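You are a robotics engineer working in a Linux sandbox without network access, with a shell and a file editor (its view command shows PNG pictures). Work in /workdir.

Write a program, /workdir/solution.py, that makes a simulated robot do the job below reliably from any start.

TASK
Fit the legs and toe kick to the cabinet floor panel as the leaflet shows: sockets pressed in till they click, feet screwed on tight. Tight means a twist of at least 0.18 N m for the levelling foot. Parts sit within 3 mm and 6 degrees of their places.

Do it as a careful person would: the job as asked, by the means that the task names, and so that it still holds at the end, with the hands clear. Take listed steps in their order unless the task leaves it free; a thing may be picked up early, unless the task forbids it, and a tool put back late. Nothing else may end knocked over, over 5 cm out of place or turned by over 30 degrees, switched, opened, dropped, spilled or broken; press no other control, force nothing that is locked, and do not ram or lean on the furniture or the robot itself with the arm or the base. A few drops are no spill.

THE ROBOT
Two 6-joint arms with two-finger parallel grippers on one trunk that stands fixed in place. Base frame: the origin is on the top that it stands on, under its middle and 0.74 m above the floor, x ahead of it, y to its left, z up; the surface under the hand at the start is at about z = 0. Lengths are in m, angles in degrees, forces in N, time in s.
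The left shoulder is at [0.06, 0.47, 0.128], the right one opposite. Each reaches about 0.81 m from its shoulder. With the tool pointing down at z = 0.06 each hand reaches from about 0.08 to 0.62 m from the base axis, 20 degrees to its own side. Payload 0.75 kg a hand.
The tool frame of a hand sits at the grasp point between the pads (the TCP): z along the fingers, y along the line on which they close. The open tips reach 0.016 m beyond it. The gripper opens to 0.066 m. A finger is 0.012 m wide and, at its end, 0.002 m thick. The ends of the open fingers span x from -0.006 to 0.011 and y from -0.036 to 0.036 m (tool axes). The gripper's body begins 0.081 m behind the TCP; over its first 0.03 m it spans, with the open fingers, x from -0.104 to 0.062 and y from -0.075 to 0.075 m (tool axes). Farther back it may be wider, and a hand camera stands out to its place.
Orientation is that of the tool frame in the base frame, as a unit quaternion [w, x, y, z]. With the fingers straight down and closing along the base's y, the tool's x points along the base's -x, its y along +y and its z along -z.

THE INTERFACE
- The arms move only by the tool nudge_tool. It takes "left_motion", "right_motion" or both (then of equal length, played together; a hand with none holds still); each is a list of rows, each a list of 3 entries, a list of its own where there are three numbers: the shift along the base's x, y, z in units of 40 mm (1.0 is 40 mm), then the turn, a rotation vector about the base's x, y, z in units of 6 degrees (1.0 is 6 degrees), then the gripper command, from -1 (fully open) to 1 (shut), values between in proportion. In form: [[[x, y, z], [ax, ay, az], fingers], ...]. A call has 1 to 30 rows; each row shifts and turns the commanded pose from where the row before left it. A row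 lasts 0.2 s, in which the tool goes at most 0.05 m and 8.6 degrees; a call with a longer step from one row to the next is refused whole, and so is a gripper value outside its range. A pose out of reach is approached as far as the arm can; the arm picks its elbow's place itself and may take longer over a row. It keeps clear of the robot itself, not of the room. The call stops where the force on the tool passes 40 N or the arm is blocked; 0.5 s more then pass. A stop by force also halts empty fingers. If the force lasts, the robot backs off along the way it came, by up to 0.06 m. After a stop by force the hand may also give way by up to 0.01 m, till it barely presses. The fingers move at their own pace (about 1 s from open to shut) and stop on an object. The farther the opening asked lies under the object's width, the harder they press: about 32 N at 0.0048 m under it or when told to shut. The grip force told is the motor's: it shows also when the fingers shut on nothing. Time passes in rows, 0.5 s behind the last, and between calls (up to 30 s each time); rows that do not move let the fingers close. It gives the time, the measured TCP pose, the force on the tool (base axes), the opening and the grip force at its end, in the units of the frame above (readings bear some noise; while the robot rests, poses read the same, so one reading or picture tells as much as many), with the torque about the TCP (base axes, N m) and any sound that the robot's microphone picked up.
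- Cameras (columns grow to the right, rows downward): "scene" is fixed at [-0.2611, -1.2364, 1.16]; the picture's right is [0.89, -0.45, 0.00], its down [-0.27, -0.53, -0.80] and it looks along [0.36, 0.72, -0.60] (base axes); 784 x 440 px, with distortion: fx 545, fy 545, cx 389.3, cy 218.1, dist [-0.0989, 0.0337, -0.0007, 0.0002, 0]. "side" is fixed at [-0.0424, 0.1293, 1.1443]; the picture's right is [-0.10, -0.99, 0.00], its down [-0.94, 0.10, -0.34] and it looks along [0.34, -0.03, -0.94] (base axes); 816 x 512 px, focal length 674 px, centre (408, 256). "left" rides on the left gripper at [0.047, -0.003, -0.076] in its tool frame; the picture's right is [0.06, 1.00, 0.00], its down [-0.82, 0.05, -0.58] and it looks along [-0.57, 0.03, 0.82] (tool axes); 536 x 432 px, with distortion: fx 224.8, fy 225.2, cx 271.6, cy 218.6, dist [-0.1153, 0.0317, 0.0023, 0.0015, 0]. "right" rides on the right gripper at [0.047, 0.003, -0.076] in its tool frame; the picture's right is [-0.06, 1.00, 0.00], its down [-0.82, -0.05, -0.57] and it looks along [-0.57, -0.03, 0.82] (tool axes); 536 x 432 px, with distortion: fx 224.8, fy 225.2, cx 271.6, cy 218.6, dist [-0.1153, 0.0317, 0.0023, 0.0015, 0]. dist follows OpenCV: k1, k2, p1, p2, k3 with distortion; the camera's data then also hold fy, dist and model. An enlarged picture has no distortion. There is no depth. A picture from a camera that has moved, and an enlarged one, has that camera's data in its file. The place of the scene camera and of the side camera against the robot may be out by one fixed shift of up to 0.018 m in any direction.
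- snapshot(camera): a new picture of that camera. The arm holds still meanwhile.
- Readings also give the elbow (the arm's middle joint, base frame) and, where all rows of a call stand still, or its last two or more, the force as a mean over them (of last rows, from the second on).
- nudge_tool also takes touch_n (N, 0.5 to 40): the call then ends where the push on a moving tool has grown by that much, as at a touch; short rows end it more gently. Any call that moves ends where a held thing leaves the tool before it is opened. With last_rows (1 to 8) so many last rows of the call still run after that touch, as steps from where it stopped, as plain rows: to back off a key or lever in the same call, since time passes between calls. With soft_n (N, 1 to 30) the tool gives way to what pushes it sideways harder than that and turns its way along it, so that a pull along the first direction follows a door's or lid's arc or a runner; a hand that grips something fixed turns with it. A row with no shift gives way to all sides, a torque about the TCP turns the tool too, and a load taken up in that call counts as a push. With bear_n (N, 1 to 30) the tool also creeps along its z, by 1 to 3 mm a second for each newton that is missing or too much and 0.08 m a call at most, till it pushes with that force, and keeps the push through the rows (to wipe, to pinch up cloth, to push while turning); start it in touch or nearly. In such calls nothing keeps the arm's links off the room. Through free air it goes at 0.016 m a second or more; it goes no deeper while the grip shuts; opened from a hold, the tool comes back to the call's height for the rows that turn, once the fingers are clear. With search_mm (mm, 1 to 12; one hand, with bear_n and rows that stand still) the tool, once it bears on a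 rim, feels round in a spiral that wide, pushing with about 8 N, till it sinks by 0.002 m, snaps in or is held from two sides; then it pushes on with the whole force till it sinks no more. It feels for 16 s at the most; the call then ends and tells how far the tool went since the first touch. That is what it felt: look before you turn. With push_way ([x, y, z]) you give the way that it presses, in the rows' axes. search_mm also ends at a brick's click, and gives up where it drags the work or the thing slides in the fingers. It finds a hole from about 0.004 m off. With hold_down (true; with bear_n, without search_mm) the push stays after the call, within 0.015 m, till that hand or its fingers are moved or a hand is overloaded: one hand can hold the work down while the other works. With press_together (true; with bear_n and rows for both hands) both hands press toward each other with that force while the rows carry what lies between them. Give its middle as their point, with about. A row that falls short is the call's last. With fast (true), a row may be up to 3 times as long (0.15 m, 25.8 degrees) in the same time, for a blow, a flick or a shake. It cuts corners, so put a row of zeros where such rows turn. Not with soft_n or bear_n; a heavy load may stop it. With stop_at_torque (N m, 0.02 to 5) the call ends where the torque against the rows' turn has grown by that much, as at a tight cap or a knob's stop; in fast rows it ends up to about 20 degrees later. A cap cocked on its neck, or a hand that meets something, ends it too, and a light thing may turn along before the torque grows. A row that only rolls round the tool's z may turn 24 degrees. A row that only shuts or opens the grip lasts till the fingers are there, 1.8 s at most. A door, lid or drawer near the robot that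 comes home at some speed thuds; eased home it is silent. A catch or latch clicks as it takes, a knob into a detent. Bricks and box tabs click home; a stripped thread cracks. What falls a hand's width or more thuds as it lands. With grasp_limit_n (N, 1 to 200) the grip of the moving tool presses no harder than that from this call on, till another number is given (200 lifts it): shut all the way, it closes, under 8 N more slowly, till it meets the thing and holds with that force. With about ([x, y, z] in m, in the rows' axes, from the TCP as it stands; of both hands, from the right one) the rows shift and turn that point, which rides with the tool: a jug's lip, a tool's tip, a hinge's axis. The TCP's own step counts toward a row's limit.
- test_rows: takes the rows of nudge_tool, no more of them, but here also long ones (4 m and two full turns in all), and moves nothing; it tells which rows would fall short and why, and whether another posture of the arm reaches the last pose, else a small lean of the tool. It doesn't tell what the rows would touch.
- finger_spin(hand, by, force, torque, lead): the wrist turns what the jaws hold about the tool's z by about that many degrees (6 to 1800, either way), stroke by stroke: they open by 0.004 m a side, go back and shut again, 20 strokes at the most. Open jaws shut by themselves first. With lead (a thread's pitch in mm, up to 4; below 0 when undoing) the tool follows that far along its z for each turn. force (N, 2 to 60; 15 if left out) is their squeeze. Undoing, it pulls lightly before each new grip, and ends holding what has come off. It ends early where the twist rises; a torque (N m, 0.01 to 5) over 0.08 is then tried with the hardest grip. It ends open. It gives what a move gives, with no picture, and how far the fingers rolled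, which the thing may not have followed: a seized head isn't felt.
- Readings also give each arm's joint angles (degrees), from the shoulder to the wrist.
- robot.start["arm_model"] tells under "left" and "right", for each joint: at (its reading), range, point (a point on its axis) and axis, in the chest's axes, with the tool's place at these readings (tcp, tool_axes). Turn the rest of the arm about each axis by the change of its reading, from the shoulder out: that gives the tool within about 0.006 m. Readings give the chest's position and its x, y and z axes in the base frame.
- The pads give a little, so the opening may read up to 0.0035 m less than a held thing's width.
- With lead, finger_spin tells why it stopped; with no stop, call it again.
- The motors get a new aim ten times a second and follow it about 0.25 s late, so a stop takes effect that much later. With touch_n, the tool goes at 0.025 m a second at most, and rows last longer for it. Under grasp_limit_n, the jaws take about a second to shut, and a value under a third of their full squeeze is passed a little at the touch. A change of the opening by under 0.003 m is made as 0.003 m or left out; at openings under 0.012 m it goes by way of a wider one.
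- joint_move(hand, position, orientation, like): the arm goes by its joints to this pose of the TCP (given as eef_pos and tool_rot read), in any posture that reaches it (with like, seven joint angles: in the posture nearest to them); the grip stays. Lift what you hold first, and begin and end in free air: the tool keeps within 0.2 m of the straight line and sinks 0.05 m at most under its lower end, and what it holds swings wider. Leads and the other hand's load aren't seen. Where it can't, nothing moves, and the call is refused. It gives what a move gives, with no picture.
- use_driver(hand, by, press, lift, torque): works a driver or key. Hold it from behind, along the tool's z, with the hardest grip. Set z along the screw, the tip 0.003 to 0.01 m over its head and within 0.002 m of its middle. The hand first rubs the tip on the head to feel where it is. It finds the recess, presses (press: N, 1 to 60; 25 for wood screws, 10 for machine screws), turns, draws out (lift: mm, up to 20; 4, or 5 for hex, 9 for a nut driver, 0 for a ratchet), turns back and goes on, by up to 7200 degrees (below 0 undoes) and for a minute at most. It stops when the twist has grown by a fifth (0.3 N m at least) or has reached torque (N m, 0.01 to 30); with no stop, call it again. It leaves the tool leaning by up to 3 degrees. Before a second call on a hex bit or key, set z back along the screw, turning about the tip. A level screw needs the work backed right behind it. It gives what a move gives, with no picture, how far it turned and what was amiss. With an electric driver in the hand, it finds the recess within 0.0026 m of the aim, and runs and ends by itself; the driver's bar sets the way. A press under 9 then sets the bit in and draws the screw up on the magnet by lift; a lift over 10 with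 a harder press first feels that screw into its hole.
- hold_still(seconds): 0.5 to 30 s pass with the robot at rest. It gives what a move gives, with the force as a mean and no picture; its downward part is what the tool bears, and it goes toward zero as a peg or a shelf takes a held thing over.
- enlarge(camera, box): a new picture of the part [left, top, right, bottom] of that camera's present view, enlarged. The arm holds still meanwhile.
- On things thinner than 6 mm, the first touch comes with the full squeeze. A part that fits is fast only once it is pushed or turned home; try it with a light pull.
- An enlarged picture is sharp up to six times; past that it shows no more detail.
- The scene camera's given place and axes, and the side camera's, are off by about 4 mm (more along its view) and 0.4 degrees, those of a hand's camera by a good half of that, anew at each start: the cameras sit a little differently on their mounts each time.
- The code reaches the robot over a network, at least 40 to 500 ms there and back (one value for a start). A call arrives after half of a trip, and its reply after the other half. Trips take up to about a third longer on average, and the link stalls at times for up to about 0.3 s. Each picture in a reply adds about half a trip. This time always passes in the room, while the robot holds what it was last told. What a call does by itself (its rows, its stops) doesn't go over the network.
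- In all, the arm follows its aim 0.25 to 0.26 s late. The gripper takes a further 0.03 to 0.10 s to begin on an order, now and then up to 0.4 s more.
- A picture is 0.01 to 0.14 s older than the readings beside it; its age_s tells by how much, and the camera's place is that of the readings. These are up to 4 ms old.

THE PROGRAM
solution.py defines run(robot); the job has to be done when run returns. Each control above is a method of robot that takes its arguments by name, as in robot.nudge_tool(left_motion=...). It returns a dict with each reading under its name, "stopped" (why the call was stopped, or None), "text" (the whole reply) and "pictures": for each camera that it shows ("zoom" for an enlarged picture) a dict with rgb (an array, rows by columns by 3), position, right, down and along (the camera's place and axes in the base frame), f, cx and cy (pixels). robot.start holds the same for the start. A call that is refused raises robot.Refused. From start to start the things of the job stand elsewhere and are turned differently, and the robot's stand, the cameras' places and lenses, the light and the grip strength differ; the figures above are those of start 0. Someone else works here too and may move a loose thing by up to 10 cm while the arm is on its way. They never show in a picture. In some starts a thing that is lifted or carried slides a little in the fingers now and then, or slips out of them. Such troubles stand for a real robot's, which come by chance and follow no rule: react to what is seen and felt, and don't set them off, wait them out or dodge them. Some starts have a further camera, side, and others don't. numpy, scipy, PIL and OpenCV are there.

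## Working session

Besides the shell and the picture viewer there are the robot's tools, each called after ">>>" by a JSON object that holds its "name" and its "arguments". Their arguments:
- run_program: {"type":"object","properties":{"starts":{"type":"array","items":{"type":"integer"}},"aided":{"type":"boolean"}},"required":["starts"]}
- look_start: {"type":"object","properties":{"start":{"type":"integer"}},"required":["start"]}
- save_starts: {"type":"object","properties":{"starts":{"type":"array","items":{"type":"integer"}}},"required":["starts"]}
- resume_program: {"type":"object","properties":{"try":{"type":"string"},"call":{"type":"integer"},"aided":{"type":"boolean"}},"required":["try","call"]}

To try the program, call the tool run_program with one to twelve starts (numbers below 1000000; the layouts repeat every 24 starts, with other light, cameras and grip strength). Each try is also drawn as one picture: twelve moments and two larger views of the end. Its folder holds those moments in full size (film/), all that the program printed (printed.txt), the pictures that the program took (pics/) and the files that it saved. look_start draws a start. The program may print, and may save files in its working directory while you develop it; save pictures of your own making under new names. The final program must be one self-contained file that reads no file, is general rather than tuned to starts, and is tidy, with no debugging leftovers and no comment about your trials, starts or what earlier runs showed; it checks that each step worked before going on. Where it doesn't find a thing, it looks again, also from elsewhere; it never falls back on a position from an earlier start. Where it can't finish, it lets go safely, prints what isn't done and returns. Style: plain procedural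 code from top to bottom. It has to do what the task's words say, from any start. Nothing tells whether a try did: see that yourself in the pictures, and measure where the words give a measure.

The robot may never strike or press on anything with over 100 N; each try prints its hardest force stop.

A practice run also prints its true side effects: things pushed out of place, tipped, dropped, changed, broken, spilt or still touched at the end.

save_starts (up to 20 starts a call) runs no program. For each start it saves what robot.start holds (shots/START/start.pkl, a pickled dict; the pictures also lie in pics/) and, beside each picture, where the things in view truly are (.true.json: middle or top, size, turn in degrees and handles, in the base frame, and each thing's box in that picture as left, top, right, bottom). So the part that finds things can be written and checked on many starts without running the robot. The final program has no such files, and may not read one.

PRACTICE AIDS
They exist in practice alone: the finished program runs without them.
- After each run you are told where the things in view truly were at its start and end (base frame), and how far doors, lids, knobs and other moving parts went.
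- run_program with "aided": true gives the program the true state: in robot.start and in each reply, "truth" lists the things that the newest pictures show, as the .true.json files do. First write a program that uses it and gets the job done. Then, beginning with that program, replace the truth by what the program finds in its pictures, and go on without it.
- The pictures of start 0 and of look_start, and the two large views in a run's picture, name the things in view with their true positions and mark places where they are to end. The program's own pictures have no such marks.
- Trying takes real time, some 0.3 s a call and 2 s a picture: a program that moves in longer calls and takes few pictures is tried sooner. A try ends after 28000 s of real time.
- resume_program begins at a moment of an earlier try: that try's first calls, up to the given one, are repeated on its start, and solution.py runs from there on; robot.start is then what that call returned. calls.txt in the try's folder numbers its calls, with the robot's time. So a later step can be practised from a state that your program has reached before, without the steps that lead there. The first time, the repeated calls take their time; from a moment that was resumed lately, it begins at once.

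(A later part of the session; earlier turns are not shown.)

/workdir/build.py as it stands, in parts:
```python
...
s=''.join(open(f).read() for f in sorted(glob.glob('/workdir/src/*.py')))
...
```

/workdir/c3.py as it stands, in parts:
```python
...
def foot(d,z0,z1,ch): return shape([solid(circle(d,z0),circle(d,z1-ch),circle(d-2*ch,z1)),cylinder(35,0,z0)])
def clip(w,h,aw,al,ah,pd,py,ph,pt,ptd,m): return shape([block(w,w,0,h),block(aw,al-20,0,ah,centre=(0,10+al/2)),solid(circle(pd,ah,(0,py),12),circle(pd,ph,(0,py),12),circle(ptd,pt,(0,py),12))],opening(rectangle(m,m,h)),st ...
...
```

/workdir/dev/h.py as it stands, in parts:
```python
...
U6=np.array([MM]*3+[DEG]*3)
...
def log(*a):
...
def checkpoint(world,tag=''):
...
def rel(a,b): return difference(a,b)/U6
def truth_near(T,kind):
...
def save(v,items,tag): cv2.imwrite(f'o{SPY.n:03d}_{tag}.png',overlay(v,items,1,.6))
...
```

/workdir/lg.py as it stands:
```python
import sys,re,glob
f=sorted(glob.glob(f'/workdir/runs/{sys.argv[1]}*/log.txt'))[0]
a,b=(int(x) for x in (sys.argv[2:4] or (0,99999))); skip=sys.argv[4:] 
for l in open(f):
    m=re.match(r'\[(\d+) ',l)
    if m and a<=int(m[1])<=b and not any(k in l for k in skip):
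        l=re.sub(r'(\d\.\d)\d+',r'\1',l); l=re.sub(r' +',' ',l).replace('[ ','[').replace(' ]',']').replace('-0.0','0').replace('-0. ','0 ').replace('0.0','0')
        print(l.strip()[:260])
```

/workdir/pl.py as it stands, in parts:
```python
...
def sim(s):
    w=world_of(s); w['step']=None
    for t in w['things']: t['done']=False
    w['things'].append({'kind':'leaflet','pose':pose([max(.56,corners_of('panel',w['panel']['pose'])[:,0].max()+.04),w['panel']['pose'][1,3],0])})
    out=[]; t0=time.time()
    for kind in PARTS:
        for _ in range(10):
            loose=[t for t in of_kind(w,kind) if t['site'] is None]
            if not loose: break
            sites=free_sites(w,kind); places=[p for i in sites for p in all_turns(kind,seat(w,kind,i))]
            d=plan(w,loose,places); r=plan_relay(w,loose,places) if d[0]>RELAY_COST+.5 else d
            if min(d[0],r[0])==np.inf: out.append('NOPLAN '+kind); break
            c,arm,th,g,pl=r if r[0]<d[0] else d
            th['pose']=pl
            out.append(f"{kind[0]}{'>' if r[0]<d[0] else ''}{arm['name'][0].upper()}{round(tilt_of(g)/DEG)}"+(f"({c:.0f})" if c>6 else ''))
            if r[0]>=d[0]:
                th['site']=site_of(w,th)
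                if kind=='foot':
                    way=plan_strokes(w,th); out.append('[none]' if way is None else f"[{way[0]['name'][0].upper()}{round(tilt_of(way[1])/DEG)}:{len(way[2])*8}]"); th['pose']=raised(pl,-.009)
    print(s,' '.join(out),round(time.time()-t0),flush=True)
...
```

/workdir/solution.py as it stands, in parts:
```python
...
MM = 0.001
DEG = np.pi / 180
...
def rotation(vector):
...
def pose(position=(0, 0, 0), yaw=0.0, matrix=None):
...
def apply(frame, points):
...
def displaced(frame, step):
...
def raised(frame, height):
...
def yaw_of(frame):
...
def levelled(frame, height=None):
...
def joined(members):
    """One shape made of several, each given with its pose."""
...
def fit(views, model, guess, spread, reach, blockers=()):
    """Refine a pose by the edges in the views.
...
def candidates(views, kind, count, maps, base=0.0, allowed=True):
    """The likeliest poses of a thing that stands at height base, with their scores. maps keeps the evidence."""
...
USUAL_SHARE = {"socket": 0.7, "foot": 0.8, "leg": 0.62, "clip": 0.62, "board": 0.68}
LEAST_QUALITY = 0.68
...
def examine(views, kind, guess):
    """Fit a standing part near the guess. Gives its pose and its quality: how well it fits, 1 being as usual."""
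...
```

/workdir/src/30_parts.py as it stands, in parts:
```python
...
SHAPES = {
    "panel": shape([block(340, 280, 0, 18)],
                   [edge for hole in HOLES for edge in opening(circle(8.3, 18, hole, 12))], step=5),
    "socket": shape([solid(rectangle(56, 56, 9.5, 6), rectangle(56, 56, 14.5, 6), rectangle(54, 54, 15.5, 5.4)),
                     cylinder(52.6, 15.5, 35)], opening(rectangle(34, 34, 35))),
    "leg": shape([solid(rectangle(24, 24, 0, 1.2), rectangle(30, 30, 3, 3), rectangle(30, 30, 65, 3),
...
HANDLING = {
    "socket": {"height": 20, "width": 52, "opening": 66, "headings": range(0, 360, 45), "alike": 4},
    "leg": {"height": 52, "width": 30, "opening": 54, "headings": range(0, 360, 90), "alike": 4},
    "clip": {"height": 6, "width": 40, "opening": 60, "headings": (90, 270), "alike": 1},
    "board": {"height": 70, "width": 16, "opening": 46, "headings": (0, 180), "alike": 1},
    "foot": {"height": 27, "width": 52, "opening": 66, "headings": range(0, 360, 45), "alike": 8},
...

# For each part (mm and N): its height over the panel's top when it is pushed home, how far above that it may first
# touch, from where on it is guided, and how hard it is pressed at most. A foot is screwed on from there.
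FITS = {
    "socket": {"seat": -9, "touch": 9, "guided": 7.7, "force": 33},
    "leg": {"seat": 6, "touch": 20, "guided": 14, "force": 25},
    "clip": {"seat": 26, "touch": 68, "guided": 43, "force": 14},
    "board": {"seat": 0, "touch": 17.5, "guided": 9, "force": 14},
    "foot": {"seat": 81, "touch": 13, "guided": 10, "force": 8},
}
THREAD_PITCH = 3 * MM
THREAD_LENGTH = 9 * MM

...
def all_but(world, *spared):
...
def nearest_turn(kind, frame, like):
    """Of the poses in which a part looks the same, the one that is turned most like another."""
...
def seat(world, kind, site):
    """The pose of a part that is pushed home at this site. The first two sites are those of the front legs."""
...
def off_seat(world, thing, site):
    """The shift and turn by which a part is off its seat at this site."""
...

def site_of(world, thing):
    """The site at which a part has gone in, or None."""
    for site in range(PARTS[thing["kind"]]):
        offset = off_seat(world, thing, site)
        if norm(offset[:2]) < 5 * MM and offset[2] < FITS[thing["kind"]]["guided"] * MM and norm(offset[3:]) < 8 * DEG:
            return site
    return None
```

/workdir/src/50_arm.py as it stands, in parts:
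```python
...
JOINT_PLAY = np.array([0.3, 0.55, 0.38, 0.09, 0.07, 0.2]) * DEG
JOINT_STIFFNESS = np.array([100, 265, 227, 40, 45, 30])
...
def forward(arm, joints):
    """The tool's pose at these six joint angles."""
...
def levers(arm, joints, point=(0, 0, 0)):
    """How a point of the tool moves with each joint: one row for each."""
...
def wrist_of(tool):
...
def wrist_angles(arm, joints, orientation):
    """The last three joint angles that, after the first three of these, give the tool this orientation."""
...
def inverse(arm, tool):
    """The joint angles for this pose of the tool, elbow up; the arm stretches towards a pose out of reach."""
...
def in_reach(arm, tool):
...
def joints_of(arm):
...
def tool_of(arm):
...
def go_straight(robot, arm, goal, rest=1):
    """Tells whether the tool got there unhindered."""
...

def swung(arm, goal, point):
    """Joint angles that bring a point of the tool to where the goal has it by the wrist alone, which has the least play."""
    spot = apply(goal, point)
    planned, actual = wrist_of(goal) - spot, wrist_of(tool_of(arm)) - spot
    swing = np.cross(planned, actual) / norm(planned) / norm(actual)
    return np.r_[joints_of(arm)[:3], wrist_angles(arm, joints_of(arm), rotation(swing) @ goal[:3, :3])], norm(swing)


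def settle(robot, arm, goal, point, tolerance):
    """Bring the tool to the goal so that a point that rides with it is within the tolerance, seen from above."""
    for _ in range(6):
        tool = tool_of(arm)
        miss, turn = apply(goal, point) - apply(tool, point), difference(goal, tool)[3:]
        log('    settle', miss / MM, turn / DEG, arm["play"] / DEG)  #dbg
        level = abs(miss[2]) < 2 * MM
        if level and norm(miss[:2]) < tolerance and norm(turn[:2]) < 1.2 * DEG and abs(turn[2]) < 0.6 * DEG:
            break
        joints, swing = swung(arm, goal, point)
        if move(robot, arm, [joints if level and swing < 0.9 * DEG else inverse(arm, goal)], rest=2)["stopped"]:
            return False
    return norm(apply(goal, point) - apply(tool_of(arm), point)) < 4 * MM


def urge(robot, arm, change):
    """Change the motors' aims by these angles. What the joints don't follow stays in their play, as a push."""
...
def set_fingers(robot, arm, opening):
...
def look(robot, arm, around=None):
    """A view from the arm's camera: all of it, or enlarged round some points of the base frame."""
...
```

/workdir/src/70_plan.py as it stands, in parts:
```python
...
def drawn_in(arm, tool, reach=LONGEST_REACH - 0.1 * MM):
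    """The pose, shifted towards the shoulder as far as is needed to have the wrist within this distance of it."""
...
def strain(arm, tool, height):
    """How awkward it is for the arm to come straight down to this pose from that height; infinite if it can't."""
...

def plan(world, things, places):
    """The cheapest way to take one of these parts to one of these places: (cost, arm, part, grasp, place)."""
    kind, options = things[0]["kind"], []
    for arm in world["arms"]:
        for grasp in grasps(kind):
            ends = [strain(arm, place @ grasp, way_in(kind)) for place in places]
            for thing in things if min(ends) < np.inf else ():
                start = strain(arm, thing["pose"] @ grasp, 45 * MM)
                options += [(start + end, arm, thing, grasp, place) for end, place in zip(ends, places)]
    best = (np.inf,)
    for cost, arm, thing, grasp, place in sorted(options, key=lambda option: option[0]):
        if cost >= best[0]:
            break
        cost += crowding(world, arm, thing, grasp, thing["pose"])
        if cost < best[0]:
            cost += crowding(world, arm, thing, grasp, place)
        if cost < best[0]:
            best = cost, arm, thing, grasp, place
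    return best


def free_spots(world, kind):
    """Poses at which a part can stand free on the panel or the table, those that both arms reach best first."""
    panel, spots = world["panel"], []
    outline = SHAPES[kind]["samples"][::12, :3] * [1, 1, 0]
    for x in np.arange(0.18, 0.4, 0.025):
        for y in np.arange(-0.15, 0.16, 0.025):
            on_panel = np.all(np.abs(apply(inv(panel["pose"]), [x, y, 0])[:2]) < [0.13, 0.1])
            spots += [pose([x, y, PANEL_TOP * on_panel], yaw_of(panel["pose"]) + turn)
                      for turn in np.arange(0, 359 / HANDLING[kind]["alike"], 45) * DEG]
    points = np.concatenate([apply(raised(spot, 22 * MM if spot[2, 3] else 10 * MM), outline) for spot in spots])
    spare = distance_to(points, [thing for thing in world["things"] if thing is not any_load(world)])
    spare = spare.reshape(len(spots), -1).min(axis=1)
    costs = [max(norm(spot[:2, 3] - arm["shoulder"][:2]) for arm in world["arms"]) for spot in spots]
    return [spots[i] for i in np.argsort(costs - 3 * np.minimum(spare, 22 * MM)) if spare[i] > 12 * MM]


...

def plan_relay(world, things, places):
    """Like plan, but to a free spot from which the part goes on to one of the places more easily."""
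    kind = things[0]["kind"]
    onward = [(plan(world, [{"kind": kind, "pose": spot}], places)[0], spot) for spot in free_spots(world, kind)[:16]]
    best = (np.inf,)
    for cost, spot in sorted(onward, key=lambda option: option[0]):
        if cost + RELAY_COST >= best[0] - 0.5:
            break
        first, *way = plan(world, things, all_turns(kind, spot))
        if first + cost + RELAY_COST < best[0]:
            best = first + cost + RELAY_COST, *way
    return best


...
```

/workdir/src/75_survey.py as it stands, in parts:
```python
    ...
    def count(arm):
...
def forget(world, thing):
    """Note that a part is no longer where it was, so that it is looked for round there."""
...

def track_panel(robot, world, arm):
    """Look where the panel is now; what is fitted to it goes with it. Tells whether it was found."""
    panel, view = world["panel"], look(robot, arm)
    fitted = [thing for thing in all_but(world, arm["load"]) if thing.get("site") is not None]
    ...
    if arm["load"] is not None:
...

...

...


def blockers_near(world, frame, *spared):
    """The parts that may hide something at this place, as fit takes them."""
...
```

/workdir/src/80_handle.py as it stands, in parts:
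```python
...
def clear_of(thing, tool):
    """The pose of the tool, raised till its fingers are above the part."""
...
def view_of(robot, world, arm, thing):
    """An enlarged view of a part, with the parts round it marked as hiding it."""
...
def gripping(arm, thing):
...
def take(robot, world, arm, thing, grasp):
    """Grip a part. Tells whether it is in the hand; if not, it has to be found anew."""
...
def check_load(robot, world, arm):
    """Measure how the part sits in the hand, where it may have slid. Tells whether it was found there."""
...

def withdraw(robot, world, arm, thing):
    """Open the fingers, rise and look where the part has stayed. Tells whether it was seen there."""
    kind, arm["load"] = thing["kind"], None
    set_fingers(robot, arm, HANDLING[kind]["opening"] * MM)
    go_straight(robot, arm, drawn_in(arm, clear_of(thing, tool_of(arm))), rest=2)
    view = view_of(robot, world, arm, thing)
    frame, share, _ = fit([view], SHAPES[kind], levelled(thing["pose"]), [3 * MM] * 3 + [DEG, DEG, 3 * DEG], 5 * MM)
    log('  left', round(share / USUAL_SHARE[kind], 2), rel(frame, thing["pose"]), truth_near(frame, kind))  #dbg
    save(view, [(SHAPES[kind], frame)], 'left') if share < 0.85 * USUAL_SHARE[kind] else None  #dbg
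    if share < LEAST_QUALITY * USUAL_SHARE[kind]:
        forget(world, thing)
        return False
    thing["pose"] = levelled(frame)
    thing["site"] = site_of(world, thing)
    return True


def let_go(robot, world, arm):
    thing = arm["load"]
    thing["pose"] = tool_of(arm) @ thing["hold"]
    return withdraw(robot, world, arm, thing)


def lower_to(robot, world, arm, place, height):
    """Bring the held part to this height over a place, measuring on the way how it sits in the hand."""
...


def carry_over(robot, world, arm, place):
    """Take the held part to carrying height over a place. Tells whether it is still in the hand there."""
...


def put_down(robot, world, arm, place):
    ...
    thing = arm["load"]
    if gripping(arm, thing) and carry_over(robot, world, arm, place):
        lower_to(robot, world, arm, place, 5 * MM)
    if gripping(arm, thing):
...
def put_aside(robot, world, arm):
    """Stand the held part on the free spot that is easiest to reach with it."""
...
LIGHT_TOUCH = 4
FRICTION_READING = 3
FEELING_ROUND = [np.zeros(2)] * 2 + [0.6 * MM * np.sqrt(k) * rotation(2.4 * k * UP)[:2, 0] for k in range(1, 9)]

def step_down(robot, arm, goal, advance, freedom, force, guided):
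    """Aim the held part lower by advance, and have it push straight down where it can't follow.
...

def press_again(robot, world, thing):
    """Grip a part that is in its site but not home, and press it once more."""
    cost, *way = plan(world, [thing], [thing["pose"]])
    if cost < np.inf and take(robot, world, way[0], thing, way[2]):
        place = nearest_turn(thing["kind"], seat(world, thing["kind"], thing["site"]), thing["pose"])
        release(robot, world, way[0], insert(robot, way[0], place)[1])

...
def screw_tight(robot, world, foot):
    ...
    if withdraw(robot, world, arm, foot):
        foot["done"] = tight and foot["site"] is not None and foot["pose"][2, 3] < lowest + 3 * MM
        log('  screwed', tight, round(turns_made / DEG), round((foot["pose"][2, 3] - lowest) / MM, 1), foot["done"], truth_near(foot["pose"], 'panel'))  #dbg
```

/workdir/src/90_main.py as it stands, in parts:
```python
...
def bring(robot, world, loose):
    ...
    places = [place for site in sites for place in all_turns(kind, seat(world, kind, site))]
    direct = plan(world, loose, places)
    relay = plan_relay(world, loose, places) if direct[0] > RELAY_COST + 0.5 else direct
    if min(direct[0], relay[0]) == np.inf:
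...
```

View /workdir/v/a.png

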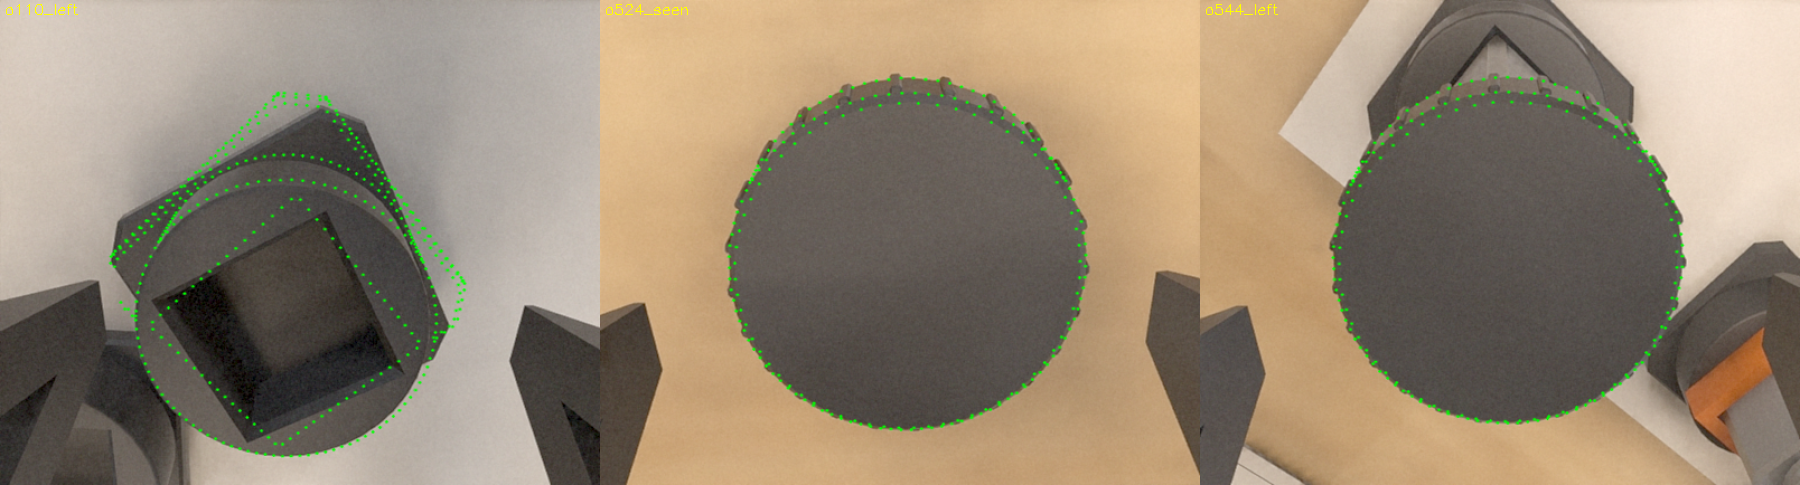

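```bash
cd /workdir; cat > ed.py <<'E'
def sub(f,a,b):
    f='/workdir/src/'+f; s=open(f).read(); assert s.count(a)==1,(f,a,s.count(a)); open(f,'w').write(s.replace(a,b))
def between(f,a,b,new):
    f='/workdir/src/'+f; s=open(f).read(); i=s.index(a); j=s.index(b,i+1) if b else len(s); open(f,'w').write(s[:i]+new+s[j:])
E
python - <<'E'
from ed import *
between('30_parts.py','# For each part (mm and N)','THREAD_PITCH','''# For each part (mm and N): its height over the panel's top when it is pushed home, how far above that it may first
# touch, from where on it is guided, how hard it is tried till then and how hard it is pressed at most.
# A foot is screwed on from there.
FITS = {
    "socket": {"seat": -9, "touch": 9, "guided": 7.7, "trial": 11, "force": 33},
    "leg": {"seat": 6, "touch": 20, "guided": 14, "trial": 4, "force": 25},
    "clip": {"seat": 26, "touch": 68, "guided": 43, "trial": 4, "force": 14},
    "board": {"seat": 0, "touch": 17.5, "guided": 9, "trial": 4, "force": 14},
    "foot": {"seat": 81, "touch": 13, "guided": 10, "trial": 4, "force": 8},
}
''')
between('50_arm.py','def swung','def settle','''def swung(arm, joints, goal, point):
    """These joint angles with the wrist, which has the least play, swung so that a point of the tool is where the goal
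    has it. Also gives the angle of that swing."""
    spot = apply(goal, point)
    planned, actual = wrist_of(goal) - spot, wrist_of(forward(arm, joints)) - spot
    swing = np.cross(planned, actual) / norm(planned) / norm(actual)
    return np.r_[joints[:3], wrist_angles(arm, joints, rotation(swing) @ goal[:3, :3])], norm(swing)


''')
sub('50_arm.py','swung(arm, goal, point)','swung(arm, joints_of(arm), goal, point)')
sub('70_plan.py','''def plan(world, things, places):
    """The cheapest way to take one of these parts to one of these places: (cost, arm, part, grasp, place)."""''','''def plan(world, things, places, care=1):
    """The cheapest way to take one of these parts to one of these places: (cost, arm, part, grasp, place).

    care: how many times an awkward posture counts at the place.
    """''')
sub('70_plan.py','ends = [strain(','ends = [care * strain(')
sub('70_plan.py','def plan_relay(world, things, places):','def plan_relay(world, things, places, care):')
sub('70_plan.py','''    onward = [(plan(world, [{"kind": kind, "pose": spot}], places)[0], spot) for spot in free_spots(world, kind)[:16]]''','''    onward = [(plan(world, [{"kind": kind, "pose": spot}], places, care)[0], spot)
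              for spot in free_spots(world, kind)[:16]]''')
sub('90_main.py','''    direct = plan(world, loose, places)
    relay = plan_relay(world, loose, places) if''','''    care = 3 if kind == "socket" else 1
    direct = plan(world, loose, places, care)
    relay = plan_relay(world, loose, places, care) if''')
between('75_survey.py','def track_panel','def blockers_near','''def track_panel(robot, world, arm, search=True):
    """Look where the panel is now, as this hand sees it; what is fitted to it goes with it. Tells whether it was found.

    Without search it is only looked for within a few millimetres.
    """
    panel, view = world["panel"], look(robot, arm)
    fitted = [thing for thing in all_but(world, arm["load"]) if thing.get("site") is not None]
    model = joined([(SHAPES["panel"], pose())] + [(SHAPES[thing["kind"]] | {"samples": SHAPES[thing["kind"]]["samples"][::3]},
                                                  inv(panel["pose"]) @ thing["pose"]) for thing in fitted])
    if arm["load"] is not None:
        arm["load"]["pose"] = tool_of(arm) @ arm["load"]["hold"]
    blockers, last = blockers_near(world, panel["pose"], *fitted), levelled(panel["pose"], 0)

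    def guesses():
        yield from ((last, reach * MM) for reach in ((5, 15, 35) if search else (2.5,)))
        for place, _ in candidates([view], "panel", 2, {}) if search else ():
            yield place @ pose(yaw=np.pi * (abs(yaw_of(inv(place) @ last)) > np.pi / 2)), 20 * MM

    best, found = 0.45, None
    for guess, reach in guesses():
        spread = [reach, reach, 1.5 * MM, 0.25 * DEG, 0.25 * DEG, reach * 5]
        frame, share, _ = fit([view], model, guess, spread, reach, blockers)
        log('  panel', search, round(share, 2), rel(frame, panel["pose"]), np.sqrt(np.diag(_)) / U6)  #dbg
        if share > best:
            best, found = share, frame
        if best > 0.6:
            break
    save(view, [(model, last if found is None else found, (0, 255, 0), blockers)], 'panel') if best < 0.6 else None  #dbg
    if found is not None:
        shift = found @ inv(panel["pose"])
        for thing in [panel, *fitted]:
            thing["pose"] = shift @ thing["pose"]
    return found is not None


''')
sub('70_plan.py','''yaw_of(panel["pose"]) + turn)''','''yaw_of(panel["pose"]) + turn)''')
between('80_handle.py','def withdraw','def let_go','''def withdraw(robot, world, arm, thing):
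    """Open the fingers, rise and look where the part has stayed. Tells whether it was seen there."""
    kind, arm["load"] = thing["kind"], None
    set_fingers(robot, arm, HANDLING[kind]["opening"] * MM)
    go_straight(robot, arm, drawn_in(arm, clear_of(thing, tool_of(arm))), rest=2)
    view = view_of(robot, world, arm, thing)
    frame, share, _ = fit([view], SHAPES[kind], levelled(thing["pose"]), [3 * MM] * 3 + [DEG, DEG, 3 * DEG], 5 * MM)
    quality = share / USUAL_SHARE[kind]
    if quality < LEAST_QUALITY:
        frame, quality = examine([view], kind, levelled(thing["pose"]))
    log('  left', round(quality, 2), rel(frame, thing["pose"]), truth_near(frame, kind))  #dbg
    save(view, [(SHAPES[kind], frame)], 'left') if quality < 0.8 else None  #dbg
    if quality < LEAST_QUALITY:
        forget(world, thing)
        return False
    thing["pose"], thing["site"] = levelled(frame), None
    if site_of(world, thing, 20 * MM) is not None:
        track_panel(robot, world, arm)
        thing["site"] = site_of(world, thing)
    return True


''')
sub('30_parts.py','def site_of(world, thing):','def site_of(world, thing, tolerance=5 * MM):')
sub('30_parts.py','norm(offset[:2]) < 5 * MM','norm(offset[:2]) < tolerance')
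between('80_handle.py','def lower_to','def carry_over','''def come_near(robot, world, arm, place, height):
    """Bring the held part roughly to this height over a place and measure there how it sits in the hand."""
    goal = drawn_in(arm, raised(place, height) @ inv(arm["load"]["hold"]))
    return go_straight(robot, arm, goal, rest=2) and check_load(robot, world, arm)


def hover(robot, arm, place, height):
    """Bring the held part exactly to this height over a place."""
    thing = arm["load"]
    goal = raised(place, height) @ inv(thing["hold"])
    return (in_reach(arm, goal) and go_straight(robot, arm, goal)
            and settle(robot, arm, goal, thing["hold"][:3, 3], 2 * MM) and gripping(arm, thing))


''')
sub('80_handle.py','''    if gripping(arm, thing) and carry_over(robot, world, arm, place):
        lower_to(robot, world, arm, place, 5 * MM)''','''    if gripping(arm, thing) and carry_over(robot, world, arm, place) and come_near(robot, world, arm, place, 15 * MM):
        hover(robot, arm, place, 5 * MM)''')
between('80_handle.py','def step_down','def press_again','''def step_down(robot, arm, goal, advance, freedom, force, mode):
    """Aim the held part lower by advance, and have it push straight down where it can't follow.

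    goal: the tool's pose at the present height. freedom: the share of the advance that the part is expected to follow.
    force: what it pushes with now. In the modes "far" and "near" the wrist steers it over the goal, and when near the
    shoulder alone lowers it, which hardly moves it sideways. In the mode "held" the wrist just bears the push.
    """
    joints, point, lower = joints_of(arm), arm["load"]["hold"][:3, 3], raised(goal, -advance * freedom)
    slopes = levers(arm, joints, point)[:, 2]
    give = -slopes / JOINT_STIFFNESS
    change = inverse(arm, lower) - joints
    if mode == "far":
        change += swung(arm, joints, goal, point)[0] - inverse(arm, goal)
    elif mode == "near":
        change = swung(arm, joints - np.eye(6)[1] * advance * freedom / slopes[1], lower, point)[0] - joints
    change += give * advance * (1 - freedom) / (give ** 2 @ JOINT_STIFFNESS)
    bearing = (give * max(force, 0) - arm["play"])[3:]
    change[3:] = change[3:] + bearing if mode == "held" else np.clip(change[3:], bearing - DEG, bearing + DEG)
    return urge(robot, arm, change)


def push_of(arm, reply):
    return reply.get(arm["name"] + "_mean force", reply[arm["name"] + "_ft_force"])[2] - FRICTION_READING


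def insert(robot, arm, place):
    """Lead the held part down to its place, step by step, and press it home.

    Till it is guided it is only set down and tried, and felt round its place. From there on the hand follows it and
    keeps it upright. Gives whether it has gone in and whether it is home, which a socket is only once it has clicked.
    """
    thing = arm["load"]
    hold, rules = thing["hold"], FITS[thing["kind"]]
    sinking = np.sign(inverse(arm, raised(tool_of(arm), -5 * MM)) - joints_of(arm))
    reply = urge(robot, arm, (sinking * JOINT_PLAY * [0, 1, thing["kind"] != "socket", 0, 0, 0] - arm["play"]) * [1, 1, 1, 0, 0, 0])
    freedom, misses, stalls, stuck, home = 1.0, 0, 0, False, False
    for _ in range(70):
        x, y, z = (tool_of(arm) @ hold)[:3, 3]
        height, force = z - place[2, 3], push_of(arm, reply)
        above = height - rules["guided"] * MM
        if thing["kind"] == "socket":
            home = "snap" in reply["text"]
        else:
            home = height < 1.2 * MM and freedom < 0.2 or height < 2.5 * MM and stalls > 1
        if home or misses == len(FEELING_ROUND) or stalls > 1 or height < -4 * MM or not gripping(arm, thing):
            break
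        limit = rules["force"] if above < 0 else 0 if stuck else LIGHT_TOUCH if misses % 3 else rules["trial"]
        mode = "held" if above < 0 or min(force, limit) > LIGHT_TOUCH else "near" if above < 7 * MM else "far"
        spot = (x, y) if mode == "held" else place[:2, 3] + FEELING_ROUND[misses]
        compliance = levers(arm, joints_of(arm), hold[:3, 3])[:, 2] ** 2 @ (1 / JOINT_STIFFNESS)
        most = max(6 * MM, 5 * compliance) if mode == "held" else 6 * MM if above > 10 * MM and freedom > 0.5 else 3 * MM
        advance = np.clip((limit - force) * compliance * (1 + freedom), -10 * MM if stuck else -3 * MM, most)
        reply = step_down(robot, arm, pose([*spot, z], matrix=place[:3, :3]) @ inv(hold), advance, freedom, force, mode)
        sunk = z - (tool_of(arm) @ hold)[2, 3]
        freedom = np.clip(sunk / max(advance, MM), 0, 1)
        stuck = sunk < 0.4 * MM and limit > 0 and push_of(arm, reply) > limit - 2
        misses += stuck and above > 0
        stalls += stuck and above < 0 or bool(reply["stopped"])
        log('    in', mode, rel(tool_of(arm) @ hold, place), np.array(reply.get(arm["name"] + "_mean force", 0)), arm["play"] / DEG, round(advance / MM, 1))  #dbg
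    urge(robot, arm, -arm["play"])
    log('  inserted', thing["kind"], above < 0, home, round(height / MM, 1), 'misses', misses, 'force', round(force))  #dbg
    return above < 0 and gripping(arm, thing), home


def release(robot, world, arm, home):
    """Let go of a part that has gone in. It is done if it went home and is then seen on its seat."""
    thing = arm["load"]
    if let_go(robot, world, arm) and thing["site"] is not None:
        offset = off_seat(world, thing, thing["site"])
        thing["done"] = home and thing["kind"] != "foot" and offset[2] < 5 * MM
        log('  seated', thing["kind"], thing["site"], thing["done"], offset / U6, truth_near(thing["pose"], 'panel'))  #dbg
        if thing["done"]:
            thing["pose"] = displaced(thing["pose"], -offset)


def fit_part(robot, world, arm, site, like):
    """Carry the held part to a site and put it in, turned much like this pose; failing that, put it aside."""
    def place():
        return nearest_turn(thing["kind"], seat(world, thing["kind"], site), like)

    thing = arm["load"]
    touch = FITS[thing["kind"]]["touch"] * MM
    for _ in range(3):
        if not (carry_over(robot, world, arm, place()) and track_panel(robot, world, arm)
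                and come_near(robot, world, arm, place(), touch + 14 * MM)):
            break
        track_panel(robot, world, arm, search=False)
        if not hover(robot, arm, place(), touch + 4 * MM):
            break
        checkpoint(world, 'over')  #dbg
        gone_in, home = insert(robot, arm, place())
        if gone_in:
            release(robot, world, arm, home)
            return
        if not gripping(arm, thing):
            break
    put_aside(robot, world, arm)


''')
sub('80_handle.py','''    if cost < np.inf and take(robot, world, way[0], thing, way[2]):
''','''    if cost < np.inf and take(robot, world, way[0], thing, way[2]):
        track_panel(robot, world, way[0], search=False)
''')
sub('80_handle.py','''        foot["done"] = tight and foot["site"] is not None and foot["pose"][2, 3] < lowest + 3 * MM
''','''        foot["done"] = tight and foot["site"] is not None and off_seat(world, foot, foot["site"])[2] < 3.5 * MM - THREAD_LENGTH
''')
E
sed -i 's/d=plan(w,loose,places); r=plan_relay(w,loose,places)/care=3 if kind=="socket" else 1; d=plan(w,loose,places,care); r=plan_relay(w,loose,places,care)/' pl.py
python build.py dev/h.py dev/m.py; python -m pyflakes solution.py 2>/dev/null | head
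```

```text
(no output)
```

>>> {"name": "run_program", "arguments": {"starts": [21,2,9,0], "aided": true}}

```text
start 21: the program ran to its end; ended at 1184 s after 539 calls; force stops 0; side effects: none; picture: runs/027_start21/film.png
truly, at the start (base frame, m): cabinet floor panel middle [0.319, -0.066, 0.009], turned 166.0 degrees; square leg middle [0.51, -0.32, 0.044], turned -12.0 degrees; square leg middle [0.29, -0.52, 0.044], turned -124.0 degrees; square leg middle [0.567, -0.36, 0.044], turned -127.0 degrees; square leg middle [0.232, -0.312, 0.044], turned 103.0 degrees; toe kick clip middle [0.15, 0.255, 0.015], turned -73.0 degrees; toe kick clip middle [0.609, 0.227, 0.015], turned -169.0 degrees; toe kick board middle [0.38, 0.37, 0.056], turned 0.0 degrees; leg socket middle [0.256, 0.189, 0.018], turned -91.0 degrees; levelling foot middle [0.487, -0.436, 0.018], turned -2.0 degrees; leg socket middle [0.23, 0.454, 0.018], turned 160.0 degrees; levelling foot middle [0.211, -0.556, 0.018], turned 72.0 degrees; leg socket middle [0.394, 0.206, 0.018], turned -89.0 degrees; levelling foot middle [0.021, -0.175, 0.018], turned -96.0 degrees; leg socket middle [0.06, 0.153, 0.018], turned -15.0 degrees; levelling foot middle [0.302, -0.363, 0.018], turned 103.0 degrees
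truly, at the end (base frame, m): cabinet floor panel middle [0.319, -0.065, 0.009], turned 166.0 degrees; square leg middle [0.51, -0.32, 0.044], turned -12.0 degrees; square leg middle [0.29, -0.52, 0.044], turned -124.0 degrees; square leg middle [0.567, -0.36, 0.044], turned -127.0 degrees; square leg middle [0.232, -0.312, 0.044], turned 103.0 degrees; toe kick clip middle [0.15, 0.255, 0.015], turned -73.0 degrees; toe kick clip middle [0.609, 0.227, 0.015], turned -169.0 degrees; toe kick board middle [0.38, 0.37, 0.056], turned 0.0 degrees; leg socket middle [0.194, -0.047, 0.027], turned -104.0 degrees; levelling foot middle [0.487, -0.436, 0.018], turned -2.0 degrees; leg socket middle [0.23, 0.454, 0.018], turned 160.0 degrees; levelling foot middle [0.211, -0.556, 0.018], turned 72.0 degrees; leg socket middle [0.221, 0.06, 0.027], turned -104.0 degrees; levelling foot middle [0.021, -0.175, 0.018], turned -96.0 degrees; leg socket middle [0.437, -0.107, 0.027], turned -14.0 degrees; levelling foot middle [0.302, -0.363, 0.018], turned 103.0 degrees
Not done: 1 of 4 of the part 'socket'.
Not done: 4 of 4 of the part 'leg'.
Not done: 2 of 2 of the part 'clip'.
Not done: 1 of 1 of the part 'board'.
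Not done: 4 of 4 of the part 'foot'.

start 2: the program ran to its end; ended at 1092 s after 702 calls; force stops 0; side effects: none; picture: runs/027_start2/film.png
truly, at the start (base frame, m): cabinet floor panel middle [0.317, -0.07, 0.009], turned -178.0 degrees; square leg middle [0.301, -0.5, 0.044], turned 141.0 degrees; square leg middle [0.435, -0.367, 0.044], turned -103.0 degrees; square leg middle [0.271, -0.278, 0.044], turned -10.0 degrees; square leg middle [0.139, -0.327, 0.044], turned -108.0 degrees; toe kick clip middle [0.487, 0.143, 0.015], turned -18.0 degrees; toe kick clip middle [0.605, 0.237, 0.015], turned 70.0 degrees; toe kick board middle [0.401, 0.467, 0.046], turned 35.0 degrees; leg socket middle [0.189, 0.192, 0.018], turned -88.0 degrees; levelling foot middle [0.551, -0.417, 0.018], turned -10.0 degrees; leg socket middle [0.197, 0.311, 0.018], turned 42.0 degrees; levelling foot middle [0.427, -0.48, 0.018], turned 68.0 degrees; leg socket middle [0.333, 0.149, 0.018], turned 61.0 degrees; levelling foot middle [0.448, -0.294, 0.018], turned 108.0 degrees; leg socket middle [0.358, 0.28, 0.018], turned -117.0 degrees; levelling foot middle [0.289, -0.409, 0.018], turned -144.0 degrees
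truly, at the end (base frame, m): cabinet floor panel middle [0.316, -0.072, 0.009], turned -178.0 degrees; square leg middle [0.442, -0.08, 0.068], turned -178.0 degrees; square leg middle [0.192, -0.09, 0.068], turned 2.0 degrees; square leg middle [0.356, 0.021, 0.062], turned -43.0 degrees; square leg middle [0.188, 0.02, 0.068], turned -88.0 degrees; toe kick clip middle [0.487, 0.143, 0.015], turned -18.0 degrees; toe kick clip middle [0.605, 0.237, 0.015], turned 70.0 degrees; toe kick board middle [0.401, 0.467, 0.046], turned 35.0 degrees; leg socket middle [0.437, 0.031, 0.027], turned -88.0 degrees; levelling foot middle [0.551, -0.417, 0.018], turned -10.0 degrees; leg socket middle [0.188, 0.021, 0.027], turned 2.0 degrees; levelling foot middle [0.427, -0.48, 0.018], turned 68.0 degrees; leg socket middle [0.442, -0.079, 0.027], turned 92.0 degrees; levelling foot middle [0.448, -0.294, 0.018], turned 108.0 degrees; leg socket middle [0.192, -0.089, 0.027], turned -178.0 degrees; levelling foot middle [0.289, -0.409, 0.018], turned -144.0 degrees
Not done: 1 of 4 of the part 'leg'.
Not done: 2 of 2 of the part 'clip'.
Not done: 1 of 1 of the part 'board'.
Not done: 4 of 4 of the part 'foot'.

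start 9: the program ran to its end; ended at 1189 s after 577 calls; force stops 14, the hardest at 50 N; side effects: none; picture: runs/027_start9/film.png
truly, at the start (base frame, m): cabinet floor panel middle [0.34, -0.05, 0.009], turned -90.0 degrees; square leg middle [0.202, -0.47, 0.044], turned -32.0 degrees; square leg middle [0.446, -0.285, 0.044], turned 43.0 degrees; square leg middle [0.502, -0.271, 0.044], turned 13.0 degrees; square leg middle [0.054, -0.273, 0.044], turned -107.0 degrees; toe kick clip middle [0.242, 0.196, 0.015], turned 156.0 degrees; toe kick clip middle [0.341, 0.266, 0.015], turned 36.0 degrees; toe kick board middle [0.518, 0.174, 0.046], turned 89.0 degrees; leg socket middle [0.116, 0.141, 0.018], turned 114.0 degrees; levelling foot middle [0.487, -0.395, 0.018], turned 86.0 degrees; leg socket middle [0.139, 0.255, 0.018], turned 3.0 degrees; levelling foot middle [0.32, -0.522, 0.018], turned -17.0 degrees; leg socket middle [0.251, 0.455, 0.018], turned -149.0 degrees; levelling foot middle [0.574, -0.408, 0.018], turned 97.0 degrees; leg socket middle [0.471, 0.468, 0.018], turned 158.0 degrees; levelling foot middle [0.119, -0.184, 0.018], turned 162.0 degrees
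truly, at the end (base frame, m): cabinet floor panel middle [0.35, -0.051, 0.009], turned -90.0 degrees; square leg middle [0.363, 0.074, 0.068], turned 90.0 degrees; square leg middle [0.252, 0.074, 0.068], turned 90.0 degrees; square leg middle [0.251, -0.176, 0.068], turned 90.0 degrees; square leg middle [0.361, -0.176, 0.068], turned 180.0 degrees; toe kick clip middle [0.375, 0.073, 0.059], turned -90.0 degrees; toe kick clip middle [0.17, 0.012, 0.015], turned 0.0 degrees; toe kick board middle [0.518, 0.174, 0.046], turned 89.0 degrees; leg socket middle [0.251, -0.175, 0.027], turned 90.0 degrees; levelling foot middle [0.487, -0.395, 0.018], turned 86.0 degrees; leg socket middle [0.361, -0.176, 0.027], turned 0.0 degrees; levelling foot middle [0.32, -0.522, 0.018], turned -17.0 degrees; leg socket middle [0.362, 0.074, 0.027], turned 180.0 degrees; levelling foot middle [0.574, -0.408, 0.018], turned 97.0 degrees; leg socket middle [0.252, 0.075, 0.027], turned 90.0 degrees; levelling foot middle [0.119, -0.184, 0.018], turned 162.0 degrees
Not done: 1 of 2 of the part 'clip'.
Not done: 1 of 1 of the part 'board'.
Not done: 4 of 4 of the part 'foot'.

start 0: the program ran to its end; ended at 1451 s after 720 calls; force stops 0; side effects: none; picture: runs/027_start0/film.png
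truly, at the start (base frame, m): cabinet floor panel middle [0.369, 0.125, 0.009], turned -89.0 degrees; square leg middle [0.474, -0.389, 0.044], turned 87.0 degrees; square leg middle [0.435, -0.194, 0.044], turned 23.0 degrees; square leg middle [0.373, -0.256, 0.044], turned 166.0 degrees; square leg middle [0.404, -0.138, 0.044], turned -123.0 degrees; toe kick clip middle [0.239, 0.338, 0.015], turned 88.0 degrees; toe kick clip middle [0.411, 0.355, 0.015], turned 173.0 degrees; toe kick board middle [0.38, 0.52, 0.056], turned 0.0 degrees; leg socket middle [0.317, 0.447, 0.018], turned 94.0 degrees; levelling foot middle [0.25, -0.284, 0.018], turned -42.0 degrees; leg socket middle [0.152, 0.285, 0.018], turned -23.0 degrees; levelling foot middle [0.144, -0.105, 0.018], turned 14.0 degrees; leg socket middle [0.491, 0.372, 0.018], turned -91.0 degrees; levelling foot middle [0.446, -0.32, 0.018], turned -141.0 degrees; leg socket middle [0.379, 0.631, 0.018], turned 95.0 degrees; levelling foot middle [0.251, -0.145, 0.018], turned -101.0 degrees
truly, at the end (base frame, m): cabinet floor panel middle [0.368, 0.124, 0.009], turned -89.0 degrees; square leg middle [0.272, -0.002, 0.068], turned 180.0 degrees; square leg middle [0.268, 0.247, 0.068], turned 90.0 degrees; square leg middle [0.382, 0.0, 0.068], turned 180.0 degrees; square leg middle [0.377, 0.249, 0.068], turned 90.0 degrees; toe kick clip middle [0.394, 0.0, 0.059], turned -90.0 degrees; toe kick clip middle [0.39, 0.25, 0.059], turned -91.0 degrees; toe kick board middle [0.426, 0.125, 0.064], turned -89.0 degrees; leg socket middle [0.382, 0.0, 0.027], turned -89.0 degrees; levelling foot middle [0.272, -0.002, 0.108], turned -42.0 degrees; leg socket middle [0.267, 0.247, 0.027], turned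 1.0 degrees; levelling foot middle [0.268, 0.247, 0.108], turned 57.0 degrees; leg socket middle [0.272, -0.003, 0.027], turned -179.0 degrees; levelling foot middle [0.378, 0.25, 0.108], turned -9.0 degrees; leg socket middle [0.377, 0.25, 0.027], turned 1.0 degrees; levelling foot middle [0.382, 0.0, 0.108], turned -101.0 degrees
```

```bash
cd /workdir; python lg.py 027_start21 0 9999 checkpoint settle "    in " found gap heard| cut -c1-150 | tail -n +18 | head -50; echo; python lg.py 027_start2/ 0 9999 checkpoint settle "    in " found gap heard 2>/dev/null| cut -c1-150 | grep -n "plan\|inserted\|lost" | head -60
```

```text
[61 146] leg leg [0.2 -0.5 -0.] [1.8 -4.1 -0.2]
[61 146] plan socket 0 0 left 0 [0.4 0.2 -0.] [0.2 0 0]
[64 163] seen socket 1.1 [-1.5 0 1.5 0.1 0.1 0]
[68 172] panel True 0.9 [-1.3 0.8 0.5 -0.1 0 0] [0.3 0.3 0.6 0.2 0.2 0.1]
[70 175] load 1.0 [0.9 -1.3 -0.3 -0.8 -0.2 5.5] 51.6
[71 175] panel False 0.9 [0 0.3 -0.5 0 0 0] [0.3 0.2 0.4 0.1 0.1 0.1]
[81 190] inserted socket True True -1.1 misses 0 force 22
[84 193] left 1.1 [0 1.7 0.2 0.7 0.3 0.4] ([0.2, 0, 0], -104.0, 0, [0, 0])
[85 193] panel True 0.9 [-0.1 0.1 -0.1 0 0 0] [0.3 0.2 0.3 0.1 0.1 0.1]
[85 193] seated socket 3 True [0.1 0 -1.1 0.1 0 0] ([0.3, 0, 0], 166.0, 0, [0, 0])
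[85 193] plan socket 0 0 left 0 [0.2 0.1 -0.] [0.2 0 0]
[87 199] seen socket 1.1 [-1.5 0.3 0.8 0.1 0.1 -0.2]
[94 212] panel True 0.8 [0.2 -1.4 0.2 0.1 -0.1 0] [0.2 0.2 0.5 0.1 0.2 0.1]
[96 215] load 1.0 [3.2 0.1 0.5 -0.2 0.3 0] 51.8
[97 215] panel False 0.8 [-0.2 0.6 -0.4 0 0 -0.] [0.1 0.3 0.5 0.2 0.1 0.1]
[117 245] inserted socket True True 0.6 misses 0 force 34
[120 248] left 1.0 [0.3 1.4 -0.3 0.1 -0.4 0] ([0.1, 0, 0], -104.0, 1, [0, 0])
[121 248] panel True 0.8 [0 0.2 0 0 0 0] [0.1 0.3 0.4 0.2 0.1 0.1]
[121 248] seated socket 1 True [0.1 0.2 -0.1 0 0 0] ([0.3, 0, 0], 166.0, 0, [0, 0])
[121 248] plan socket 7.8 3.1 left 0 [0 0.1 -0.] [0.2 0 0]
[121 248] route spare 14
[124 259] seen socket 1.1 [-1.2 0.7 -0.3 0 0 0.1]
[128 265] lost socket [0 0.1 -0.]
[128 265] look again at [0 0.1 -0.]
[128 265] route spare 14
[135 284] plan socket 7.7 3.1 left 0 [0 0.1 0.] [0.2 0 0]
[135 284] route spare 14
[137 292] seen socket 1.0 [-0.2 1.2 -1.3 0 0 0]
[141 299] lost socket [0 0.1 -0.]
[141 299] look again at [0 0.1 -0.]
[141 299] route spare 14
[148 318] plan socket 7.7 3.1 left 0 [0 0.1 0.] [0.2 0 0]
[148 318] route spare 14
[150 326] seen socket 1.1 [-0.5 1.1 -1.2 0 0 0.1]
[157 342] load 1.0 [2.5 -0.3 -0.2 -0.4 -0.3 -0.1] 51.5
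[162 350] down [0.1 -0.8 1.8 -0.2 -0.1 0]
[165 353] left 1.1 [0 1.7 -3.4 -0.4 -0.2 0.1] ([0.2, 0, 0], 31.0, 0, [0, 0])
[165 353] plan socket 0 0 right 0 [0.2 0 0] [0.4 -0.1 0]
[168 364] seen socket 0.9 [0.5 -0.3 1.1 0 0 -0.1]
[173 374] panel True 1.0 [1.9 -0.3 0.8 0 0 -0.1] [0.4 0.4 0.5 0.2 0.2 0.1]
[175 377] load 1.0 [-0.8 -0.7 -0.4 -0.2 0.5 0] 51.8
[176 377] panel False 0.9 [-0.2 0 -0.4 0 0 0] [0.7 1.4 1.3 0.2 0.2 0.2]
[188 394] inserted socket True True 0.3 misses 0 force 13
[191 398] left 0.9 [0.1 0.3 0 0.2 0 0] ([0.4, -0.1, 0], -14.0, 1, [0, 0])
[192 398] panel True 0.9 [-0.1 0 0.2 0 0 0] [0.3 0.8 0.7 0.2 0.2 0.2]
[192 398] seated socket 0 True [0 0.4 0.3 0 0 0] ([0.3, 0, 0], 166.0, 0, [0, 0])
[192 398] plan socket 8.4 11.0 left 16 [0.2 0.4 -0.] [0.4 0 0]
[195 409] seen socket 1.0 [-1.0 -0.2 1.6 0 0 -0.4]
[202 417] lost socket [0.2 0.4 0.]
[202 417] look again at [0.2 0.4 0.]
```

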